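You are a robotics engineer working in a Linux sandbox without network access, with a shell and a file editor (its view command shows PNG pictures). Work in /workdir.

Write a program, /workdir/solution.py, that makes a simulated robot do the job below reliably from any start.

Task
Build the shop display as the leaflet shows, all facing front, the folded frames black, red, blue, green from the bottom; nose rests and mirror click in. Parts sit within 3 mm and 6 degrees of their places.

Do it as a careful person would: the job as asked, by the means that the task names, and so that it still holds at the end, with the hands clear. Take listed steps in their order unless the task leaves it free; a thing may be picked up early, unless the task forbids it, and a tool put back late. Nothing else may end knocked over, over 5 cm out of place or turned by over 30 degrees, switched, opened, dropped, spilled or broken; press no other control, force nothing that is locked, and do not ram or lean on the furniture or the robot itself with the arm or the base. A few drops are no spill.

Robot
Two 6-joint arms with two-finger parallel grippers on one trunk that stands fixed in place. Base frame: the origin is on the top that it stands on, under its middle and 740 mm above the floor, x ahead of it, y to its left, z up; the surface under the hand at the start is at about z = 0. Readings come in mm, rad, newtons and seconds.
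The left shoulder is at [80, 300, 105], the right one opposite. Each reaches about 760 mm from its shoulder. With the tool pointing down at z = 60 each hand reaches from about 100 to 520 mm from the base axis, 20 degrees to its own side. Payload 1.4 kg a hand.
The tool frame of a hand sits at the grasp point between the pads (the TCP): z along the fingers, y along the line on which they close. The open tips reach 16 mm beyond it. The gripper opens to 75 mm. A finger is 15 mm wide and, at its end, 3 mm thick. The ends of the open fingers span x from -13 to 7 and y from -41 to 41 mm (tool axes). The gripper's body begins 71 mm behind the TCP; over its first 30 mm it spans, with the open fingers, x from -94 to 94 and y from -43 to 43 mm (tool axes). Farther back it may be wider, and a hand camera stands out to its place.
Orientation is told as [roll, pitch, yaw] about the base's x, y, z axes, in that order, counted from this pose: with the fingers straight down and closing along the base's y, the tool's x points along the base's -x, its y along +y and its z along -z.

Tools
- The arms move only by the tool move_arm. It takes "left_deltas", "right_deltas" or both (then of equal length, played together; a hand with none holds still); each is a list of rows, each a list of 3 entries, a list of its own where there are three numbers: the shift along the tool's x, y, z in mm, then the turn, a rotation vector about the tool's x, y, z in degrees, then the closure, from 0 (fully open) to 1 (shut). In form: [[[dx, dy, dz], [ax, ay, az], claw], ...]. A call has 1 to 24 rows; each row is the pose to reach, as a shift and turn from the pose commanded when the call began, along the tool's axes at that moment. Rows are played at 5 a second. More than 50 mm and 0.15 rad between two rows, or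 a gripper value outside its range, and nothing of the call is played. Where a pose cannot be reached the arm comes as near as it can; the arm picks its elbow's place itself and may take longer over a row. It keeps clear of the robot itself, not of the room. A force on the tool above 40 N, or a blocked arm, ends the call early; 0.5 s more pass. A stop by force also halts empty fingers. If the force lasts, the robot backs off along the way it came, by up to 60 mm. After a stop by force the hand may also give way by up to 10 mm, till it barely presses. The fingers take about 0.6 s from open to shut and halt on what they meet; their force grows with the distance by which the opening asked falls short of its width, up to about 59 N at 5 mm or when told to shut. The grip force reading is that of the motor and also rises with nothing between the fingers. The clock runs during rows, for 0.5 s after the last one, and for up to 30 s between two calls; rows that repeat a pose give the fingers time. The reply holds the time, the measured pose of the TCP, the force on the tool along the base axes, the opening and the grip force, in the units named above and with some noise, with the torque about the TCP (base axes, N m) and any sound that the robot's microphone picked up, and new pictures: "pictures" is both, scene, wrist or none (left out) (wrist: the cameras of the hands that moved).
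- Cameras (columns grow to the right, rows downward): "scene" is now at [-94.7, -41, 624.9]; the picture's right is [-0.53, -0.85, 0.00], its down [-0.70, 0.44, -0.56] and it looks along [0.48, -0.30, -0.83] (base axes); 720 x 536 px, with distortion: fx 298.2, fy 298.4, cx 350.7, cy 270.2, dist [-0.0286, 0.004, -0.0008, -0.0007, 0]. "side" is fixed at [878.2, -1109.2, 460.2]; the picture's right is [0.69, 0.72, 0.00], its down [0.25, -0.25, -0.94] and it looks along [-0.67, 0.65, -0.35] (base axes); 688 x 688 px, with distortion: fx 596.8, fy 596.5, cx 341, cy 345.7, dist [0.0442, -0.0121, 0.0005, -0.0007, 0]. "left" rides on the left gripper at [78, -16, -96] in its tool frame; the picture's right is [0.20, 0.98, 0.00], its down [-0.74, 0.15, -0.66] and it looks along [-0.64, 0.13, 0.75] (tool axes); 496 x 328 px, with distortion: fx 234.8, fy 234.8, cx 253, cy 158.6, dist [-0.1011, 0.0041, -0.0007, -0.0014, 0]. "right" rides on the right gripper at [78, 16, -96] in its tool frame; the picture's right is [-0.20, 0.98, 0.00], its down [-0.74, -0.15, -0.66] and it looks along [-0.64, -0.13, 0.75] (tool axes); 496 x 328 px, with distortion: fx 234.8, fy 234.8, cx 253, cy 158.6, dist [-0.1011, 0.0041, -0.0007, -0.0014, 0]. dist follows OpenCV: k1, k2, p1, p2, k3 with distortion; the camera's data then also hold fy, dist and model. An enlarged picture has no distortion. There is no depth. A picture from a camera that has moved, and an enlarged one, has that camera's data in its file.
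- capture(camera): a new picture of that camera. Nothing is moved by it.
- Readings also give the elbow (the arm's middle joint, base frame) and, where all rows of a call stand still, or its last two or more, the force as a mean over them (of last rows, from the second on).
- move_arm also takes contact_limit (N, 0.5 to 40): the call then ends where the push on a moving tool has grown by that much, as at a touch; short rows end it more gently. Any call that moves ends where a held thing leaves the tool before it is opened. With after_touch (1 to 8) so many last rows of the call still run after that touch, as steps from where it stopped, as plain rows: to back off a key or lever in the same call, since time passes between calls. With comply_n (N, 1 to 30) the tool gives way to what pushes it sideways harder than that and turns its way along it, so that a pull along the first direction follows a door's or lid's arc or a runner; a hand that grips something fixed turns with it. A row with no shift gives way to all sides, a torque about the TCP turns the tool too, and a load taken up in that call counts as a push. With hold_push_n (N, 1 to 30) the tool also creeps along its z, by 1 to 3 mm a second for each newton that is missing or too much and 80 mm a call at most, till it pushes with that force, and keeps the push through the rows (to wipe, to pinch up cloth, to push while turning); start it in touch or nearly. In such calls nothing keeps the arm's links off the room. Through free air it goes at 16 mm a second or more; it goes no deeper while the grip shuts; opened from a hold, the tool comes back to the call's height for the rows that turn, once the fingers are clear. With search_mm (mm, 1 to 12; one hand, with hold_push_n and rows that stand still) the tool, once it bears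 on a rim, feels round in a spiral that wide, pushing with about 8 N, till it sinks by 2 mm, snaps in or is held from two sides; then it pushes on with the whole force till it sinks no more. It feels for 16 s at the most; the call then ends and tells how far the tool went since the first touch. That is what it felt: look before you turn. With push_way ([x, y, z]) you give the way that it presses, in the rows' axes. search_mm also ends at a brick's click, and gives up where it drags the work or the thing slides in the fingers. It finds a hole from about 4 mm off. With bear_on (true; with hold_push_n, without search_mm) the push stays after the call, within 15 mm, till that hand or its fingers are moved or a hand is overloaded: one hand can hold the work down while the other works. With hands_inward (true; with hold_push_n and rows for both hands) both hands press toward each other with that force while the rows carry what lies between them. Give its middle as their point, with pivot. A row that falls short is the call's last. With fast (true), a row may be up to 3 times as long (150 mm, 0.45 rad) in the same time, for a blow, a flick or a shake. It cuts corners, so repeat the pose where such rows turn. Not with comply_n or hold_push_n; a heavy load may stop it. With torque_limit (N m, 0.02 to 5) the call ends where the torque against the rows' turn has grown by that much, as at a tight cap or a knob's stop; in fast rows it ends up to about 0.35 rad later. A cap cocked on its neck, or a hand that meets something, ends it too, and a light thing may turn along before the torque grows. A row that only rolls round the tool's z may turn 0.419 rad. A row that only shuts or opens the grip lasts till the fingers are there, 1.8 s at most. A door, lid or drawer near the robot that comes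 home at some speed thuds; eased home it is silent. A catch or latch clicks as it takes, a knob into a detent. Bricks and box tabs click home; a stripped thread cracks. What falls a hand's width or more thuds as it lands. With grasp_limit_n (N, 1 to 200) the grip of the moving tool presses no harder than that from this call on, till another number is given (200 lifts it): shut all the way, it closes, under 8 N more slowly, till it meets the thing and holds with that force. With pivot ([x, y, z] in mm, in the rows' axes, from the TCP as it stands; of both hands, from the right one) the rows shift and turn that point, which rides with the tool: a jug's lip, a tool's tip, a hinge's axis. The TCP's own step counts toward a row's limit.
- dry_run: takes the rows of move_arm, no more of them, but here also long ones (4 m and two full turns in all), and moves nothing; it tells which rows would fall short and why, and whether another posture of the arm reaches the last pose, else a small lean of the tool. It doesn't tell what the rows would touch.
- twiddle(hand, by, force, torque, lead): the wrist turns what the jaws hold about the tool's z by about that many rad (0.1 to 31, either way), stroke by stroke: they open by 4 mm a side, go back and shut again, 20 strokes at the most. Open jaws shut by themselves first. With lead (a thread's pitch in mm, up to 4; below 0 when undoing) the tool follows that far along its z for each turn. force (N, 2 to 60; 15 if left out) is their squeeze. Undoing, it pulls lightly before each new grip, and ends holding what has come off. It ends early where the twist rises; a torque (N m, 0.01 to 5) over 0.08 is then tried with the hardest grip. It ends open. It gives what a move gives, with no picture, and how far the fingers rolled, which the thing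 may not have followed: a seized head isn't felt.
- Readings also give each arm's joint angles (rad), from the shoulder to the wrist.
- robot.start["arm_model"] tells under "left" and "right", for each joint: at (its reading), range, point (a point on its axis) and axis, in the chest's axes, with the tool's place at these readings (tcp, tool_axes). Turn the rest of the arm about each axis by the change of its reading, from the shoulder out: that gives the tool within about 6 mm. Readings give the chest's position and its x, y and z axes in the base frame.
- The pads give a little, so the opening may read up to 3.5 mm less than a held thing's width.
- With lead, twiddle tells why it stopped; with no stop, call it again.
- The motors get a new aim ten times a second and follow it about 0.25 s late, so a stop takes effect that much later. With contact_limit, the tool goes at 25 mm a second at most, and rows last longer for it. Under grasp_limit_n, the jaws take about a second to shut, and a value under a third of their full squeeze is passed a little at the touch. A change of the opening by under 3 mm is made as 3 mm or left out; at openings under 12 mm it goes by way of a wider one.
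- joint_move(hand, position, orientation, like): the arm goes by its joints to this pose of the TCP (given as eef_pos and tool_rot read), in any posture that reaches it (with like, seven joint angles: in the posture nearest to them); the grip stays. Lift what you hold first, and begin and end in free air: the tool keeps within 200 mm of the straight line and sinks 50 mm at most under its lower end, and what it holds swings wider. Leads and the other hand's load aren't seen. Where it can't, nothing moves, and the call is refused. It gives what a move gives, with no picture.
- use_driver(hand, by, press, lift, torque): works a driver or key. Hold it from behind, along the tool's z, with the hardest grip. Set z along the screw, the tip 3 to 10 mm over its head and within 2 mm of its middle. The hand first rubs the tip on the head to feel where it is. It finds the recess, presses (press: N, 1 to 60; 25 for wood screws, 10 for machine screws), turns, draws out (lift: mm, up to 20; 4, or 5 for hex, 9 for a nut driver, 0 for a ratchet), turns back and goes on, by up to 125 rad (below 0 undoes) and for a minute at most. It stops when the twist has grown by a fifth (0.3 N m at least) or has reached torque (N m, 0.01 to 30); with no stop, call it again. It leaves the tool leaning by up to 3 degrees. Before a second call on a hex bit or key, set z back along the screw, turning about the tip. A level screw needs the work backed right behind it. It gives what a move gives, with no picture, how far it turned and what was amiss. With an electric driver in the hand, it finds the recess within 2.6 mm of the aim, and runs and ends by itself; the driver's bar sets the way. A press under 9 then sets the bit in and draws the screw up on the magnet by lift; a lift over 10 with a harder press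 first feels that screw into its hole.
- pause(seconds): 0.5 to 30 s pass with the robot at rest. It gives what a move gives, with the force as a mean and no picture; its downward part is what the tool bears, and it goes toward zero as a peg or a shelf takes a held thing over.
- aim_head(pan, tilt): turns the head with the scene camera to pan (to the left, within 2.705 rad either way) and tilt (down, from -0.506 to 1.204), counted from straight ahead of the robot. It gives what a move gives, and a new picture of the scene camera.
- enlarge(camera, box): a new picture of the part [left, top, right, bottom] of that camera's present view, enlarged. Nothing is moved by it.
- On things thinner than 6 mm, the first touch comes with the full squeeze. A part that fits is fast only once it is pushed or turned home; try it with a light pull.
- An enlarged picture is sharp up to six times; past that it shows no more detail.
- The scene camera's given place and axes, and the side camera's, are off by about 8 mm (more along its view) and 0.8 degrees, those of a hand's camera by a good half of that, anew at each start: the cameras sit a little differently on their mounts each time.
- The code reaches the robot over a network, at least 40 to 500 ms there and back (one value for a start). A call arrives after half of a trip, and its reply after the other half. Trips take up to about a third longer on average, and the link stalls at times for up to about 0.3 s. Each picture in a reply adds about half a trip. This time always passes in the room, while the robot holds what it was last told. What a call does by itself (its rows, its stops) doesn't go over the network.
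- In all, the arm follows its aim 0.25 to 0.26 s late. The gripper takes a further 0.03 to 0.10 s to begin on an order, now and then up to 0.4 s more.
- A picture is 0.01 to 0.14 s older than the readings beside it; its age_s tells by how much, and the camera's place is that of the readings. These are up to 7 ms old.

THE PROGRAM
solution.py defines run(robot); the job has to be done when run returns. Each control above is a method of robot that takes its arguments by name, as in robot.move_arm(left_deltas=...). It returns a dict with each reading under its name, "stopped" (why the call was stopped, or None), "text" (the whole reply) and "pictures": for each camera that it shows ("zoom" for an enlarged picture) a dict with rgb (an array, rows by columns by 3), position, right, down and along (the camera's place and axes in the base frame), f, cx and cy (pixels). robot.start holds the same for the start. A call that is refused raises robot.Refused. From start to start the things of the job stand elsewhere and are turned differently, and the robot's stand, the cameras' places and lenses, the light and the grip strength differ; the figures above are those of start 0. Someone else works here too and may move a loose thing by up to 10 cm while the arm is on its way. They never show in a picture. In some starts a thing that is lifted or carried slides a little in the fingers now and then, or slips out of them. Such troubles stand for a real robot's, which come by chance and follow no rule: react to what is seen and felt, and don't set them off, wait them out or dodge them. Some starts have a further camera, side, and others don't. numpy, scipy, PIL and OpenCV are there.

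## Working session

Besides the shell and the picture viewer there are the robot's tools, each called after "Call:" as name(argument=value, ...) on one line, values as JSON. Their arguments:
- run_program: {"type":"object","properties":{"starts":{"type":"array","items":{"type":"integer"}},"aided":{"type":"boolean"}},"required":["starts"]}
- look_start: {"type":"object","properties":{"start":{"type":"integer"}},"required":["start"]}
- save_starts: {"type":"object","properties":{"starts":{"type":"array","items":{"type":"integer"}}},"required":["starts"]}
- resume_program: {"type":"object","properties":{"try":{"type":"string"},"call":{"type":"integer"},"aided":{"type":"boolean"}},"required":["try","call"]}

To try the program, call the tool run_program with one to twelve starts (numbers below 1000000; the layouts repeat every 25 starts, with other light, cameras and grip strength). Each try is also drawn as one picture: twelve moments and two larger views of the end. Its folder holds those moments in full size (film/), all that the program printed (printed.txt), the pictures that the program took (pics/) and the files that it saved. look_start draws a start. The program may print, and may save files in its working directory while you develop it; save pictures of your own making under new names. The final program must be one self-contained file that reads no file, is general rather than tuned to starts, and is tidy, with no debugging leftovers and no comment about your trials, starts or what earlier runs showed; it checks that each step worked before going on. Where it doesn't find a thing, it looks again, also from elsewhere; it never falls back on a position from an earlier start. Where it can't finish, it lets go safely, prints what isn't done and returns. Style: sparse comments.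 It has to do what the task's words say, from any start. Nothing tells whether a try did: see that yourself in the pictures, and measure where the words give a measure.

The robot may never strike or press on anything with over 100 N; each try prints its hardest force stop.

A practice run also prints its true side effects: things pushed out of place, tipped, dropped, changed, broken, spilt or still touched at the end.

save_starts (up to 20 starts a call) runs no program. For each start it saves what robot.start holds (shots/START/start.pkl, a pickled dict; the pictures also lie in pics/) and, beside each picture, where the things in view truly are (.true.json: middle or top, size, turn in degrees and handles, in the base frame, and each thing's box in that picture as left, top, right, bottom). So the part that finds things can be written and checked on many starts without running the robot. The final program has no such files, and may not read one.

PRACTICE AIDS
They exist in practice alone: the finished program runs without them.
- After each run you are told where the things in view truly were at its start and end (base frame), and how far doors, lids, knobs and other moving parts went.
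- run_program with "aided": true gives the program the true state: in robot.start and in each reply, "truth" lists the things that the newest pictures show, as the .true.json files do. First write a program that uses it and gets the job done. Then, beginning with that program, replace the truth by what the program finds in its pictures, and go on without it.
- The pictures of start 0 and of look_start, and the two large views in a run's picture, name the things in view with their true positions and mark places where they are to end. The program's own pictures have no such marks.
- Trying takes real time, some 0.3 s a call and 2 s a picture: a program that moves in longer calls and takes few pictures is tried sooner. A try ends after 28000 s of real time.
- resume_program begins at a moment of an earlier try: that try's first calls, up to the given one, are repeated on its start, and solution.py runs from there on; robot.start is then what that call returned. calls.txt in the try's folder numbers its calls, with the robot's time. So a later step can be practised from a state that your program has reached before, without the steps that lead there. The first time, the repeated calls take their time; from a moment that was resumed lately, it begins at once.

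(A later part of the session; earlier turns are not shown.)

Call:
run_program(starts=[224,249,232,226,208,209,210,211,212,214,215,216])

```text
start 224: the program ran to its end; ended at 2408 s after 1210 calls; force stops 0; side effects: none; picture: runs/048_start224/film.png
truly, at the start (base frame, mm): display plinth middle [287.0, -326.0, 10.0], turned 100.0 degrees; stepped side panel middle [283.0, -558.0, 91.0], turned 90.0 degrees; stepped side panel middle [283.0, -502.0, 91.0], turned 90.0 degrees; display shelf middle [430.0, -67.0, 6.0], turned 91.0 degrees; new square frame middle [285.0, -705.0, 21.0], turned 103.0 degrees; display shelf middle [339.0, -52.0, 6.0], turned 82.0 degrees; new oval frame middle [420.0, -691.0, 20.0], turned 74.0 degrees; display shelf middle [262.0, -60.0, 6.0], turned 90.0 degrees; new round frame middle [206.0, -688.0, 23.0], turned 62.0 degrees; display shelf middle [196.0, -42.0, 6.0], turned 93.0 degrees; new square frame middle [361.0, -708.0, 21.0], turned 100.0 degrees; header board middle [115.0, -65.0, 38.0], turned 90.0 degrees; name plate middle [115.0, -685.0, 21.0], turned 90.0 degrees; nose rest middle [205.0, 95.0, 20.0], turned 90.0 degrees; nose rest middle [270.0, 95.0, 20.0], turned 90.0 degrees; nose rest middle [335.0, 95.0, 20.0], turned 90.0 degrees
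truly, at the end (base frame, mm): display plinth middle [316.0, -339.0, 10.0], turned 93.0 degrees; stepped side panel middle [310.0, -438.0, 95.0], turned 93.0 degrees; stepped side panel middle [300.0, -272.0, 95.0], turned 93.0 degrees; display shelf middle [410.0, -349.0, 42.0], turned 93.0 degrees; new square frame middle [419.0, -349.0, 63.0], turned 95.0 degrees; display shelf middle [352.0, -352.0, 72.0], turned 93.0 degrees; new oval frame middle [360.0, -352.0, 92.0], turned 95.0 degrees; display shelf middle [294.0, -355.0, 102.0], turned 93.0 degrees; new round frame middle [302.0, -355.0, 125.0], turned 94.0 degrees; display shelf middle [236.0, -358.0, 132.0], turned 93.0 degrees; new square frame middle [243.0, -358.0, 153.0], turned 94.0 degrees; header board middle [189.0, -361.0, 194.0], turned 93.0 degrees; name plate middle [449.0, -348.0, 25.0], turned 93.0 degrees; nose rest middle [306.0, -355.0, 108.0], turned 93.0 degrees; nose rest middle [364.0, -352.0, 78.0], turned 93.0 degrees; nose rest middle [248.0, -358.0, 138.0], turned 93.0 degrees
trouble: the right arm was stopped: stopped in row 6 (right hand): the held thing left the tool; the commanded pose is now the measured one
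trouble: the shelf is not where it should be
trouble: the red has slipped out of the fingers
the display is built

start 249: the program ran to its end; ended at 1970 s after 1077 calls; force stops 0; side effects: none; picture: runs/048_start249/film.png
truly, at the start (base frame, mm): display plinth middle [287.0, -326.0, 10.0], turned 100.0 degrees; stepped side panel middle [283.0, -558.0, 91.0], turned 90.0 degrees; stepped side panel middle [283.0, -502.0, 91.0], turned 90.0 degrees; display shelf middle [430.0, -67.0, 6.0], turned 91.0 degrees; new square frame middle [285.0, -705.0, 21.0], turned 103.0 degrees; display shelf middle [339.0, -52.0, 6.0], turned 82.0 degrees; new oval frame middle [420.0, -691.0, 20.0], turned 74.0 degrees; display shelf middle [262.0, -60.0, 6.0], turned 90.0 degrees; new round frame middle [206.0, -688.0, 23.0], turned 62.0 degrees; display shelf middle [196.0, -42.0, 6.0], turned 93.0 degrees; new square frame middle [361.0, -708.0, 21.0], turned 100.0 degrees; header board middle [115.0, -65.0, 38.0], turned 90.0 degrees; name plate middle [115.0, -685.0, 21.0], turned 90.0 degrees; nose rest middle [205.0, 95.0, 20.0], turned 90.0 degrees; nose rest middle [270.0, 95.0, 20.0], turned 90.0 degrees; nose rest middle [335.0, 95.0, 20.0], turned 90.0 degrees
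truly, at the end (base frame, mm): display plinth middle [310.0, -340.0, 10.0], turned 93.0 degrees; stepped side panel middle [304.0, -438.0, 95.0], turned 93.0 degrees; stepped side panel middle [295.0, -273.0, 95.0], turned 93.0 degrees; display shelf middle [404.0, -350.0, 42.0], turned 93.0 degrees; new square frame middle [412.0, -351.0, 63.0], turned 95.0 degrees; display shelf middle [346.0, -353.0, 72.0], turned 93.0 degrees; new oval frame middle [354.0, -352.0, 92.0], turned 95.0 degrees; display shelf middle [288.0, -356.0, 102.0], turned 93.0 degrees; new round frame middle [296.0, -356.0, 125.0], turned 95.0 degrees; display shelf middle [231.0, -359.0, 132.0], turned 93.0 degrees; new square frame middle [239.0, -358.0, 153.0], turned 95.0 degrees; header board middle [184.0, -361.0, 194.0], turned 93.0 degrees; name plate middle [443.0, -347.0, 25.0], turned 93.0 degrees; nose rest middle [300.0, -355.0, 108.0], turned 93.0 degrees; nose rest middle [358.0, -352.0, 78.0], turned 93.0 degrees; nose rest middle [243.0, -358.0, 138.0], turned 92.0 degrees
the display is built

start 232: the program ran to its end; ended at 2075 s after 1118 calls; force stops 0; side effects: none; picture: runs/048_start232/film.png
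truly, at the start (base frame, mm): display plinth middle [285.0, -322.0, 10.0], turned 96.0 degrees; stepped side panel middle [283.0, -558.0, 91.0], turned 90.0 degrees; stepped side panel middle [283.0, -502.0, 91.0], turned 90.0 degrees; display shelf middle [413.0, -63.0, 6.0], turned 88.0 degrees; new square frame middle [299.0, -712.0, 21.0], turned 84.0 degrees; display shelf middle [337.0, -67.0, 6.0], turned 89.0 degrees; new oval frame middle [442.0, -681.0, 20.0], turned 86.0 degrees; display shelf middle [261.0, -62.0, 6.0], turned 98.0 degrees; new round frame middle [203.0, -671.0, 23.0], turned 66.0 degrees; display shelf middle [181.0, -70.0, 6.0], turned 94.0 degrees; new square frame middle [375.0, -728.0, 21.0], turned 81.0 degrees; header board middle [115.0, -65.0, 38.0], turned 90.0 degrees; name plate middle [115.0, -685.0, 21.0], turned 90.0 degrees; nose rest middle [205.0, 95.0, 20.0], turned 90.0 degrees; nose rest middle [270.0, 95.0, 20.0], turned 90.0 degrees; nose rest middle [335.0, 95.0, 20.0], turned 90.0 degrees
truly, at the end (base frame, mm): display plinth middle [295.0, -338.0, 10.0], turned 91.0 degrees; stepped side panel middle [282.0, -271.0, 95.0], turned 91.0 degrees; stepped side panel middle [285.0, -437.0, 95.0], turned 91.0 degrees; display shelf middle [388.0, -351.0, 42.0], turned 91.0 degrees; new square frame middle [397.0, -351.0, 63.0], turned 93.0 degrees; display shelf middle [330.0, -352.0, 72.0], turned 91.0 degrees; new oval frame middle [338.0, -352.0, 92.0], turned 93.0 degrees; display shelf middle [273.0, -354.0, 102.0], turned 91.0 degrees; new round frame middle [281.0, -353.0, 125.0], turned 93.0 degrees; display shelf middle [215.0, -355.0, 132.0], turned 91.0 degrees; new square frame middle [222.0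, -356.0, 153.0], turned 93.0 degrees; header board middle [167.0, -357.0, 194.0], turned 91.0 degrees; name plate middle [427.0, -351.0, 25.0], turned 91.0 degrees; nose rest middle [342.0, -352.0, 78.0], turned 91.0 degrees; nose rest middle [400.0, -350.0, 48.0], turned 91.0 degrees; nose rest middle [227.0, -355.0, 138.0], turned 91.0 degrees
trouble: the shelf is not where it should be
the display is built

start 226: the program ran to its end; ended at 1887 s after 1024 calls; force stops 0; side effects: none; picture: runs/048_start226/film.png
truly, at the start (base frame, mm): display plinth middle [313.0, -344.0, 10.0], turned 90.0 degrees; stepped side panel middle [283.0, -558.0, 91.0], turned 90.0 degrees; stepped side panel middle [283.0, -502.0, 91.0], turned 90.0 degrees; display shelf middle [420.0, -84.0, 6.0], turned 81.0 degrees; new square frame middle [236.0, -670.0, 21.0], turned 89.0 degrees; display shelf middle [325.0, -82.0, 6.0], turned 88.0 degrees; new oval frame middle [430.0, -654.0, 20.0], turned 90.0 degrees; display shelf middle [262.0, -60.0, 6.0], turned 90.0 degrees; new round frame middle [193.0, -688.0, 23.0], turned 91.0 degrees; display shelf middle [188.0, -67.0, 6.0], turned 93.0 degrees; new square frame middle [331.0, -733.0, 21.0], turned 59.0 degrees; header board middle [115.0, -65.0, 38.0], turned 90.0 degrees; name plate middle [115.0, -685.0, 21.0], turned 90.0 degrees; nose rest middle [205.0, 95.0, 20.0], turned 90.0 degrees; nose rest middle [270.0, 95.0, 20.0], turned 90.0 degrees; nose rest middle [335.0, 95.0, 20.0], turned 90.0 degrees
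truly, at the end (base frame, mm): display plinth middle [313.0, -344.0, 10.0], turned 90.0 degrees; stepped side panel middle [300.0, -442.0, 95.0], turned 90.0 degrees; stepped side panel middle [301.0, -276.0, 95.0], turned 90.0 degrees; display shelf middle [406.0, -360.0, 42.0], turned 90.0 degrees; new square frame middle [415.0, -359.0, 63.0], turned 91.0 degrees; display shelf middle [347.0, -360.0, 72.0], turned 90.0 degrees; new oval frame middle [356.0, -360.0, 92.0], turned 91.0 degrees; display shelf middle [290.0, -359.0, 102.0], turned 90.0 degrees; new round frame middle [298.0, -359.0, 125.0], turned 91.0 degrees; display shelf middle [232.0, -359.0, 132.0], turned 90.0 degrees; new square frame middle [239.0, -360.0, 153.0], turned 90.0 degrees; header board middle [185.0, -359.0, 194.0], turned 90.0 degrees; name plate middle [445.0, -360.0, 25.0], turned 90.0 degrees; nose rest middle [302.0, -360.0, 108.0], turned 89.0 degrees; nose rest middle [359.0, -360.0, 78.0], turned 90.0 degrees; nose rest middle [418.0, -360.0, 48.0], turned 89.0 degrees
trouble: the shelf is not where it should be
the display is built

start 208: the program ran to its end; ended at 1765 s after 939 calls; force stops 0; side effects: none; picture: runs/048_start208/film.png
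truly, at the start (base frame, mm): display plinth middle [298.0, -322.0, 10.0], turned 88.0 degrees; stepped side panel middle [283.0, -558.0, 91.0], turned 90.0 degrees; stepped side panel middle [283.0, -502.0, 91.0], turned 90.0 degrees; display shelf middle [429.0, -66.0, 6.0], turned 86.0 degrees; new square frame middle [277.0, -664.0, 21.0], turned 101.0 degrees; display shelf middle [338.0, -68.0, 6.0], turned 87.0 degrees; new oval frame middle [444.0, -627.0, 20.0], turned 86.0 degrees; display shelf middle [261.0, -42.0, 6.0], turned 85.0 degrees; new round frame middle [219.0, -663.0, 23.0], turned 102.0 degrees; display shelf middle [174.0, -38.0, 6.0], turned 90.0 degrees; new square frame middle [354.0, -701.0, 21.0], turned 100.0 degrees; header board middle [115.0, -65.0, 38.0], turned 90.0 degrees; name plate middle [115.0, -685.0, 21.0], turned 90.0 degrees; nose rest middle [205.0, 95.0, 20.0], turned 90.0 degrees; nose rest middle [270.0, 95.0, 20.0], turned 90.0 degrees; nose rest middle [335.0, 95.0, 20.0], turned 90.0 degrees
truly, at the end (base frame, mm): display plinth middle [296.0, -344.0, 10.0], turned 94.0 degrees; stepped side panel middle [291.0, -443.0, 95.0], turned 94.0 degrees; stepped side panel middle [280.0, -277.0, 95.0], turned 94.0 degrees; display shelf middle [390.0, -353.0, 42.0], turned 94.0 degrees; new square frame middle [398.0, -353.0, 63.0], turned 95.0 degrees; display shelf middle [332.0, -357.0, 72.0], turned 94.0 degrees; new oval frame middle [341.0, -356.0, 92.0], turned 95.0 degrees; display shelf middle [275.0, -361.0, 102.0], turned 94.0 degrees; new round frame middle [282.0, -360.0, 125.0], turned 95.0 degrees; display shelf middle [217.0, -364.0, 132.0], turned 94.0 degrees; new square frame middle [224.0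, -364.0, 153.0], turned 96.0 degrees; header board middle [170.0, -368.0, 194.0], turned 94.0 degrees; name plate middle [429.0, -351.0, 25.0], turned 94.0 degrees; nose rest middle [344.0, -356.0, 78.0], turned 93.0 degrees; nose rest middle [402.0, -352.0, 48.0], turned 94.0 degrees; nose rest middle [287.0, -360.0, 108.0], turned 93.0 degrees
the display is built

start 209: the program ran to its end; ended at 1801 s after 996 calls; force stops 0; side effects: none; picture: runs/048_start209/film.png
truly, at the start (base frame, mm): display plinth middle [266.0, -331.0, 10.0], turned 89.0 degrees; stepped side panel middle [283.0, -558.0, 91.0], turned 90.0 degrees; stepped side panel middle [283.0, -502.0, 91.0], turned 90.0 degrees; display shelf middle [410.0, -67.0, 6.0], turned 96.0 degrees; new square frame middle [261.0, -698.0, 21.0], turned 71.0 degrees; display shelf middle [329.0, -76.0, 6.0], turned 85.0 degrees; new oval frame middle [420.0, -723.0, 20.0], turned 85.0 degrees; display shelf middle [256.0, -74.0, 6.0], turned 92.0 degrees; new round frame middle [185.0, -686.0, 23.0], turned 94.0 degrees; display shelf middle [188.0, -82.0, 6.0], turned 91.0 degrees; new square frame middle [362.0, -673.0, 21.0], turned 77.0 degrees; header board middle [115.0, -65.0, 38.0], turned 90.0 degrees; name plate middle [115.0, -685.0, 21.0], turned 90.0 degrees; nose rest middle [205.0, 95.0, 20.0], turned 90.0 degrees; nose rest middle [270.0, 95.0, 20.0], turned 90.0 degrees; nose rest middle [335.0, 95.0, 20.0], turned 90.0 degrees
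truly, at the end (base frame, mm): display plinth middle [296.0, -343.0, 10.0], turned 91.0 degrees; stepped side panel middle [286.0, -441.0, 95.0], turned 91.0 degrees; stepped side panel middle [283.0, -275.0, 95.0], turned 91.0 degrees; display shelf middle [389.0, -357.0, 42.0], turned 91.0 degrees; new square frame middle [397.0, -356.0, 63.0], turned 92.0 degrees; display shelf middle [331.0, -357.0, 72.0], turned 91.0 degrees; new oval frame middle [340.0, -358.0, 92.0], turned 92.0 degrees; display shelf middle [273.0, -358.0, 102.0], turned 91.0 degrees; new round frame middle [281.0, -358.0, 125.0], turned 93.0 degrees; display shelf middle [215.0, -359.0, 132.0], turned 91.0 degrees; new square frame middle [223.0, -359.0, 153.0], turned 92.0 degrees; header board middle [168.0, -360.0, 194.0], turned 91.0 degrees; name plate middle [428.0, -356.0, 25.0], turned 91.0 degrees; nose rest middle [343.0, -357.0, 78.0], turned 91.0 degrees; nose rest middle [401.0, -356.0, 48.0], turned 91.0 degrees; nose rest middle [227.0, -359.0, 138.0], turned 91.0 degrees
the display is built

start 210: the program ran to its end; ended at 1941 s after 1053 calls; force stops 0; side effects: none; picture: runs/048_start210/film.png
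truly, at the start (base frame, mm): display plinth middle [276.0, -339.0, 10.0], turned 94.0 degrees; stepped side panel middle [283.0, -558.0, 91.0], turned 90.0 degrees; stepped side panel middle [283.0, -502.0, 91.0], turned 90.0 degrees; display shelf middle [417.0, -81.0, 6.0], turned 82.0 degrees; new square frame middle [267.0, -687.0, 21.0], turned 73.0 degrees; display shelf middle [338.0, -42.0, 6.0], turned 91.0 degrees; new oval frame middle [439.0, -638.0, 20.0], turned 91.0 degrees; display shelf middle [269.0, -80.0, 6.0], turned 95.0 degrees; new round frame middle [205.0, -679.0, 23.0], turned 98.0 degrees; display shelf middle [177.0, -83.0, 6.0], turned 95.0 degrees; new square frame middle [358.0, -699.0, 21.0], turned 110.0 degrees; header board middle [115.0, -65.0, 38.0], turned 90.0 degrees; name plate middle [115.0, -685.0, 21.0], turned 90.0 degrees; nose rest middle [205.0, 95.0, 20.0], turned 90.0 degrees; nose rest middle [270.0, 95.0, 20.0], turned 90.0 degrees; nose rest middle [335.0, 95.0, 20.0], turned 90.0 degrees
truly, at the end (base frame, mm): display plinth middle [302.0, -337.0, 10.0], turned 94.0 degrees; stepped side panel middle [296.0, -435.0, 95.0], turned 94.0 degrees; stepped side panel middle [286.0, -270.0, 95.0], turned 94.0 degrees; display shelf middle [396.0, -346.0, 42.0], turned 94.0 degrees; new square frame middle [404.0, -346.0, 63.0], turned 95.0 degrees; display shelf middle [338.0, -350.0, 72.0], turned 94.0 degrees; new oval frame middle [346.0, -350.0, 92.0], turned 95.0 degrees; display shelf middle [280.0, -353.0, 102.0], turned 94.0 degrees; new round frame middle [288.0, -352.0, 125.0], turned 95.0 degrees; display shelf middle [222.0, -357.0, 132.0], turned 94.0 degrees; new square frame middle [230.0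, -357.0, 153.0], turned 96.0 degrees; header board middle [175.0, -359.0, 194.0], turned 94.0 degrees; name plate middle [434.0, -344.0, 25.0], turned 94.0 degrees; nose rest middle [350.0, -349.0, 78.0], turned 93.0 degrees; nose rest middle [408.0, -346.0, 48.0], turned 93.0 degrees; nose rest middle [234.0, -356.0, 138.0], turned 95.0 degrees
the display is built

start 211: the program ran to its end; ended at 1493 s after 720 calls; force stops 0; side effects: none; picture: runs/048_start211/film.png
truly, at the start (base frame, mm): display plinth middle [285.0, -345.0, 10.0], turned 89.0 degrees; stepped side panel middle [283.0, -558.0, 91.0], turned 90.0 degrees; stepped side panel middle [283.0, -502.0, 91.0], turned 90.0 degrees; display shelf middle [432.0, -50.0, 6.0], turned 87.0 degrees; new square frame middle [308.0, -711.0, 21.0], turned 93.0 degrees; display shelf middle [340.0, -110.0, 6.0], turned 95.0 degrees; new oval frame middle [416.0, -703.0, 20.0], turned 118.0 degrees; display shelf middle [259.0, -69.0, 6.0], turned 92.0 degrees; new round frame middle [203.0, -668.0, 23.0], turned 83.0 degrees; display shelf middle [195.0, -48.0, 6.0], turned 90.0 degrees; new square frame middle [271.0, -738.0, 21.0], turned 93.0 degrees; header board middle [115.0, -65.0, 38.0], turned 90.0 degrees; name plate middle [115.0, -685.0, 21.0], turned 90.0 degrees; nose rest middle [205.0, 95.0, 20.0], turned 90.0 degrees; nose rest middle [270.0, 95.0, 20.0], turned 90.0 degrees; nose rest middle [335.0, 95.0, 20.0], turned 90.0 degrees
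truly, at the end (base frame, mm): display plinth middle [285.0, -345.0, 10.0], turned 89.0 degrees; stepped side panel middle [273.0, -277.0, 95.0], turned 89.0 degrees; stepped side panel middle [272.0, -443.0, 95.0], turned 89.0 degrees; display shelf middle [262.0, -360.0, 102.0], turned 89.0 degrees; new square frame middle [308.0, -711.0, 21.0], turned 93.0 degrees; display shelf middle [377.0, -361.0, 42.0], turned 89.0 degrees; new oval frame middle [211.0, -133.0, 20.0], turned -179.0 degrees; display shelf middle [320.0, -360.0, 72.0], turned 89.0 degrees; new round frame middle [203.0, -668.0, 23.0], turned 83.0 degrees; display shelf middle [204.0, -359.0, 132.0], turned 89.0 degrees; new square frame middle [271.0, -738.0, 21.0], turned 93.0 degrees; header board middle [348.0, -48.0, 2.0], turned 103.0 degrees; name plate middle [417.0, -361.0, 25.0], turned 89.0 degrees; nose rest middle [332.0, -360.0, 78.0], turned 89.0 degrees; nose rest middle [389.0, -361.0, 48.0], turned 89.0 degrees; nose rest middle [216.0, -359.0, 138.0], turned 90.0 degrees
trouble: the shelf is not where it should be
trouble: no clear way for the left arm
trouble: no clear way for the left arm
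trouble: no clear way for the left arm
trouble: no clear way for the left arm
trouble: no clear way for the left arm
trouble: no clear way for the left arm
trouble: no clear way for the left arm
not done: header 1, mirror 1, frame 1, frame 2, frame 3, frame 4

start 212: the program ran to its end; ended at 1789 s after 975 calls; force stops 0; side effects: none; picture: runs/048_start212/film.png
truly, at the start (base frame, mm): display plinth middle [299.0, -319.0, 10.0], turned 84.0 degrees; stepped side panel middle [283.0, -558.0, 91.0], turned 90.0 degrees; stepped side panel middle [283.0, -502.0, 91.0], turned 90.0 degrees; display shelf middle [422.0, -54.0, 6.0], turned 98.0 degrees; new square frame middle [238.0, -714.0, 21.0], turned 97.0 degrees; display shelf middle [346.0, -54.0, 6.0], turned 92.0 degrees; new oval frame middle [436.0, -663.0, 20.0], turned 96.0 degrees; display shelf middle [277.0, -71.0, 6.0], turned 87.0 degrees; new round frame middle [190.0, -705.0, 23.0], turned 81.0 degrees; display shelf middle [191.0, -72.0, 6.0], turned 93.0 degrees; new square frame middle [296.0, -732.0, 21.0], turned 104.0 degrees; header board middle [115.0, -65.0, 38.0], turned 90.0 degrees; name plate middle [115.0, -685.0, 21.0], turned 90.0 degrees; nose rest middle [205.0, 95.0, 20.0], turned 90.0 degrees; nose rest middle [270.0, 95.0, 20.0], turned 90.0 degrees; nose rest middle [335.0, 95.0, 20.0], turned 90.0 degrees
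truly, at the end (base frame, mm): display plinth middle [317.0, -343.0, 10.0], turned 93.0 degrees; stepped side panel middle [310.0, -441.0, 95.0], turned 93.0 degrees; stepped side panel middle [302.0, -275.0, 95.0], turned 93.0 degrees; display shelf middle [411.0, -353.0, 42.0], turned 93.0 degrees; new square frame middle [419.0, -353.0, 63.0], turned 94.0 degrees; display shelf middle [353.0, -356.0, 72.0], turned 93.0 degrees; new oval frame middle [361.0, -355.0, 92.0], turned 95.0 degrees; display shelf middle [295.0, -359.0, 102.0], turned 93.0 degrees; new round frame middle [303.0, -358.0, 125.0], turned 94.0 degrees; display shelf middle [237.0, -361.0, 132.0], turned 93.0 degrees; new square frame middle [245.0, -361.0, 153.0], turned 94.0 degrees; header board middle [190.0, -365.0, 194.0], turned 93.0 degrees; name plate middle [450.0, -351.0, 25.0], turned 93.0 degrees; nose rest middle [307.0, -358.0, 108.0], turned 92.0 degrees; nose rest middle [365.0, -355.0, 78.0], turned 93.0 degrees; nose rest middle [249.0, -361.0, 138.0], turned 93.0 degrees
the display is built

start 214: the program ran to its end; ended at 1710 s after 966 calls; force stops 0; side effects: none; picture: runs/048_start214/film.png
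truly, at the start (base frame, mm): display plinth middle [301.0, -311.0, 10.0], turned 85.0 degrees; stepped side panel middle [283.0, -558.0, 91.0], turned 90.0 degrees; stepped side panel middle [283.0, -502.0, 91.0], turned 90.0 degrees; display shelf middle [401.0, -57.0, 6.0], turned 91.0 degrees; new square frame middle [266.0, -690.0, 21.0], turned 90.0 degrees; display shelf middle [338.0, -46.0, 6.0], turned 90.0 degrees; new oval frame middle [445.0, -658.0, 20.0], turned 92.0 degrees; display shelf middle [265.0, -56.0, 6.0], turned 90.0 degrees; new round frame middle [159.0, -711.0, 23.0], turned 84.0 degrees; display shelf middle [177.0, -54.0, 6.0], turned 89.0 degrees; new square frame middle [330.0, -663.0, 21.0], turned 98.0 degrees; header board middle [115.0, -65.0, 38.0], turned 90.0 degrees; name plate middle [115.0, -685.0, 21.0], turned 90.0 degrees; nose rest middle [205.0, 95.0, 20.0], turned 90.0 degrees; nose rest middle [270.0, 95.0, 20.0], turned 90.0 degrees; nose rest middle [335.0, 95.0, 20.0], turned 90.0 degrees
truly, at the end (base frame, mm): display plinth middle [309.0, -341.0, 10.0], turned 92.0 degrees; stepped side panel middle [302.0, -440.0, 95.0], turned 92.0 degrees; stepped side panel middle [294.0, -274.0, 95.0], turned 93.0 degrees; display shelf middle [403.0, -352.0, 42.0], turned 93.0 degrees; new square frame middle [411.0, -351.0, 63.0], turned 94.0 degrees; display shelf middle [345.0, -355.0, 72.0], turned 93.0 degrees; new oval frame middle [353.0, -354.0, 92.0], turned 94.0 degrees; display shelf middle [287.0, -357.0, 102.0], turned 93.0 degrees; new round frame middle [295.0, -357.0, 125.0], turned 94.0 degrees; display shelf middle [229.0, -360.0, 132.0], turned 93.0 degrees; new square frame middle [237.0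, -359.0, 153.0], turned 94.0 degrees; header board middle [182.0, -362.0, 194.0], turned 93.0 degrees; name plate middle [442.0, -351.0, 25.0], turned 92.0 degrees; nose rest middle [357.0, -354.0, 78.0], turned 92.0 degrees; nose rest middle [415.0, -352.0, 48.0], turned 92.0 degrees; nose rest middle [241.0, -359.0, 138.0], turned 93.0 degrees
the display is built

start 215: the program ran to its end; ended at 1821 s after 987 calls; force stops 0; side effects: none; picture: runs/048_start215/film.png
truly, at the start (base frame, mm): display plinth middle [310.0, -307.0, 10.0], turned 86.0 degrees; stepped side panel middle [283.0, -558.0, 91.0], turned 90.0 degrees; stepped side panel middle [283.0, -502.0, 91.0], turned 90.0 degrees; display shelf middle [433.0, -42.0, 6.0], turned 86.0 degrees; new square frame middle [250.0, -698.0, 21.0], turned 94.0 degrees; display shelf middle [339.0, -65.0, 6.0], turned 88.0 degrees; new oval frame middle [387.0, -740.0, 20.0], turned 118.0 degrees; display shelf middle [262.0, -43.0, 6.0], turned 94.0 degrees; new round frame middle [179.0, -723.0, 23.0], turned 84.0 degrees; display shelf middle [177.0, -63.0, 6.0], turned 85.0 degrees; new square frame middle [298.0, -681.0, 21.0], turned 95.0 degrees; header board middle [115.0, -65.0, 38.0], turned 90.0 degrees; name plate middle [115.0, -685.0, 21.0], turned 90.0 degrees; nose rest middle [205.0, 95.0, 20.0], turned 90.0 degrees; nose rest middle [270.0, 95.0, 20.0], turned 90.0 degrees; nose rest middle [335.0, 95.0, 20.0], turned 90.0 degrees
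truly, at the end (base frame, mm): display plinth middle [309.0, -340.0, 10.0], turned 91.0 degrees; stepped side panel middle [295.0, -272.0, 95.0], turned 91.0 degrees; stepped side panel middle [299.0, -438.0, 95.0], turned 91.0 degrees; display shelf middle [402.0, -353.0, 42.0], turned 91.0 degrees; new square frame middle [410.0, -353.0, 63.0], turned 93.0 degrees; display shelf middle [343.0, -354.0, 72.0], turned 91.0 degrees; new oval frame middle [352.0, -354.0, 92.0], turned 93.0 degrees; display shelf middle [286.0, -355.0, 102.0], turned 91.0 degrees; new round frame middle [295.0, -355.0, 125.0], turned 93.0 degrees; display shelf middle [228.0, -356.0, 132.0], turned 91.0 degrees; new square frame middle [237.0, -356.0, 153.0], turned 93.0 degrees; header board middle [181.0, -357.0, 194.0], turned 91.0 degrees; name plate middle [441.0, -353.0, 25.0], turned 91.0 degrees; nose rest middle [355.0, -354.0, 78.0], turned 91.0 degrees; nose rest middle [414.0, -353.0, 48.0], turned 92.0 degrees; nose rest middle [298.0, -355.0, 108.0], turned 92.0 degrees
the display is built

start 216: the program ran to its end; ended at 1834 s after 1038 calls; force stops 0; side effects: none; picture: runs/048_start216/film.png
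truly, at the start (base frame, mm): display plinth middle [281.0, -314.0, 10.0], turned 94.0 degrees; stepped side panel middle [283.0, -558.0, 91.0], turned 90.0 degrees; stepped side panel middle [283.0, -502.0, 91.0], turned 90.0 degrees; display shelf middle [415.0, -51.0, 6.0], turned 79.0 degrees; new square frame middle [285.0, -696.0, 21.0], turned 92.0 degrees; display shelf middle [331.0, -59.0, 6.0], turned 92.0 degrees; new oval frame middle [429.0, -727.0, 20.0], turned 87.0 degrees; display shelf middle [262.0, -60.0, 6.0], turned 90.0 degrees; new round frame middle [203.0, -699.0, 23.0], turned 64.0 degrees; display shelf middle [177.0, -67.0, 6.0], turned 86.0 degrees; new square frame middle [367.0, -703.0, 21.0], turned 98.0 degrees; header board middle [115.0, -65.0, 38.0], turned 90.0 degrees; name plate middle [115.0, -685.0, 21.0], turned 90.0 degrees; nose rest middle [205.0, 95.0, 20.0], turned 90.0 degrees; nose rest middle [270.0, 95.0, 20.0], turned 90.0 degrees; nose rest middle [335.0, 95.0, 20.0], turned 90.0 degrees
truly, at the end (base frame, mm): display plinth middle [301.0, -348.0, 10.0], turned 91.0 degrees; stepped side panel middle [288.0, -281.0, 95.0], turned 91.0 degrees; stepped side panel middle [292.0, -446.0, 95.0], turned 91.0 degrees; display shelf middle [395.0, -362.0, 42.0], turned 91.0 degrees; new square frame middle [403.0, -361.0, 63.0], turned 93.0 degrees; display shelf middle [337.0, -363.0, 72.0], turned 91.0 degrees; new oval frame middle [345.0, -363.0, 92.0], turned 93.0 degrees; display shelf middle [279.0, -364.0, 102.0], turned 91.0 degrees; new round frame middle [286.0, -364.0, 125.0], turned 93.0 degrees; display shelf middle [221.0, -365.0, 132.0], turned 91.0 degrees; new square frame middle [229.0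, -365.0, 153.0], turned 93.0 degrees; header board middle [174.0, -365.0, 194.0], turned 91.0 degrees; name plate middle [434.0, -360.0, 25.0], turned 91.0 degrees; nose rest middle [349.0, -363.0, 78.0], turned 91.0 degrees; nose rest middle [407.0, -361.0, 48.0], turned 91.0 degrees; nose rest middle [233.0, -364.0, 138.0], turned 92.0 degrees
trouble: the red is not where it should be
the display is built
```

```bash
cd /workdir && ls runs/048_start211 runs/048_start211/pics | tail -30 && tail -40 runs/048_start211/calls.txt | cut -c1-260
```

```text
702_right.json
702_right.png
703_zoom.json
703_zoom.png
710_zoom.json
710_zoom.png
711_right.json
711_right.png
712_zoom.json
712_zoom.png
716_zoom.json
716_zoom.png
717_right.json
717_right.png
721_zoom.json
721_zoom.png
722_right.json
722_right.png
728_zoom.json
728_zoom.png
729_right.json
729_right.png
738_zoom.json
738_zoom.png
739_left.json
739_left.png
743_zoom.json
743_zoom.png
744_left.json
744_left.png
681 1375.9 s capture
682 1379.6 s move_arm
683 1382.0 s move_arm
684 1383.2 s pause
685 1383.4 s enlarge
686 1383.7 s capture
687 1387.3 s move_arm
688 1389.7 s move_arm
689 1392.0 s move_arm
690 1394.3 s move_arm
691 1396.6 s move_arm
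692 1398.8 s move_arm
693 1400.1 s move_arm
694 1401.6 s move_arm
695 1404.5 s move_arm
696 1405.7 s joint_move
697 1409.9 s move_arm
698 1413.9 s move_arm
699 1421.5 s pause
700 1428.2 s pause
701 1434.8 s pause
702 1441.3 s pause
703 1447.9 s pause
704 1454.5 s pause
705 1464.3 s move_arm
706 1467.5 s move_arm
707 1469.7 s move_arm
708 1471.0 s move_arm
709 1472.3 s move_arm
710 1473.7 s move_arm
711 1475.0 s move_arm
712 1476.3 s move_arm
713 1477.6 s move_arm
714 1479.0 s move_arm
715 1480.4 s move_arm
716 1481.7 s move_arm
717 1484.7 s move_arm
718 1485.8 s joint_move
719 1489.6 s move_arm
720 1493.1 s move_arm
```

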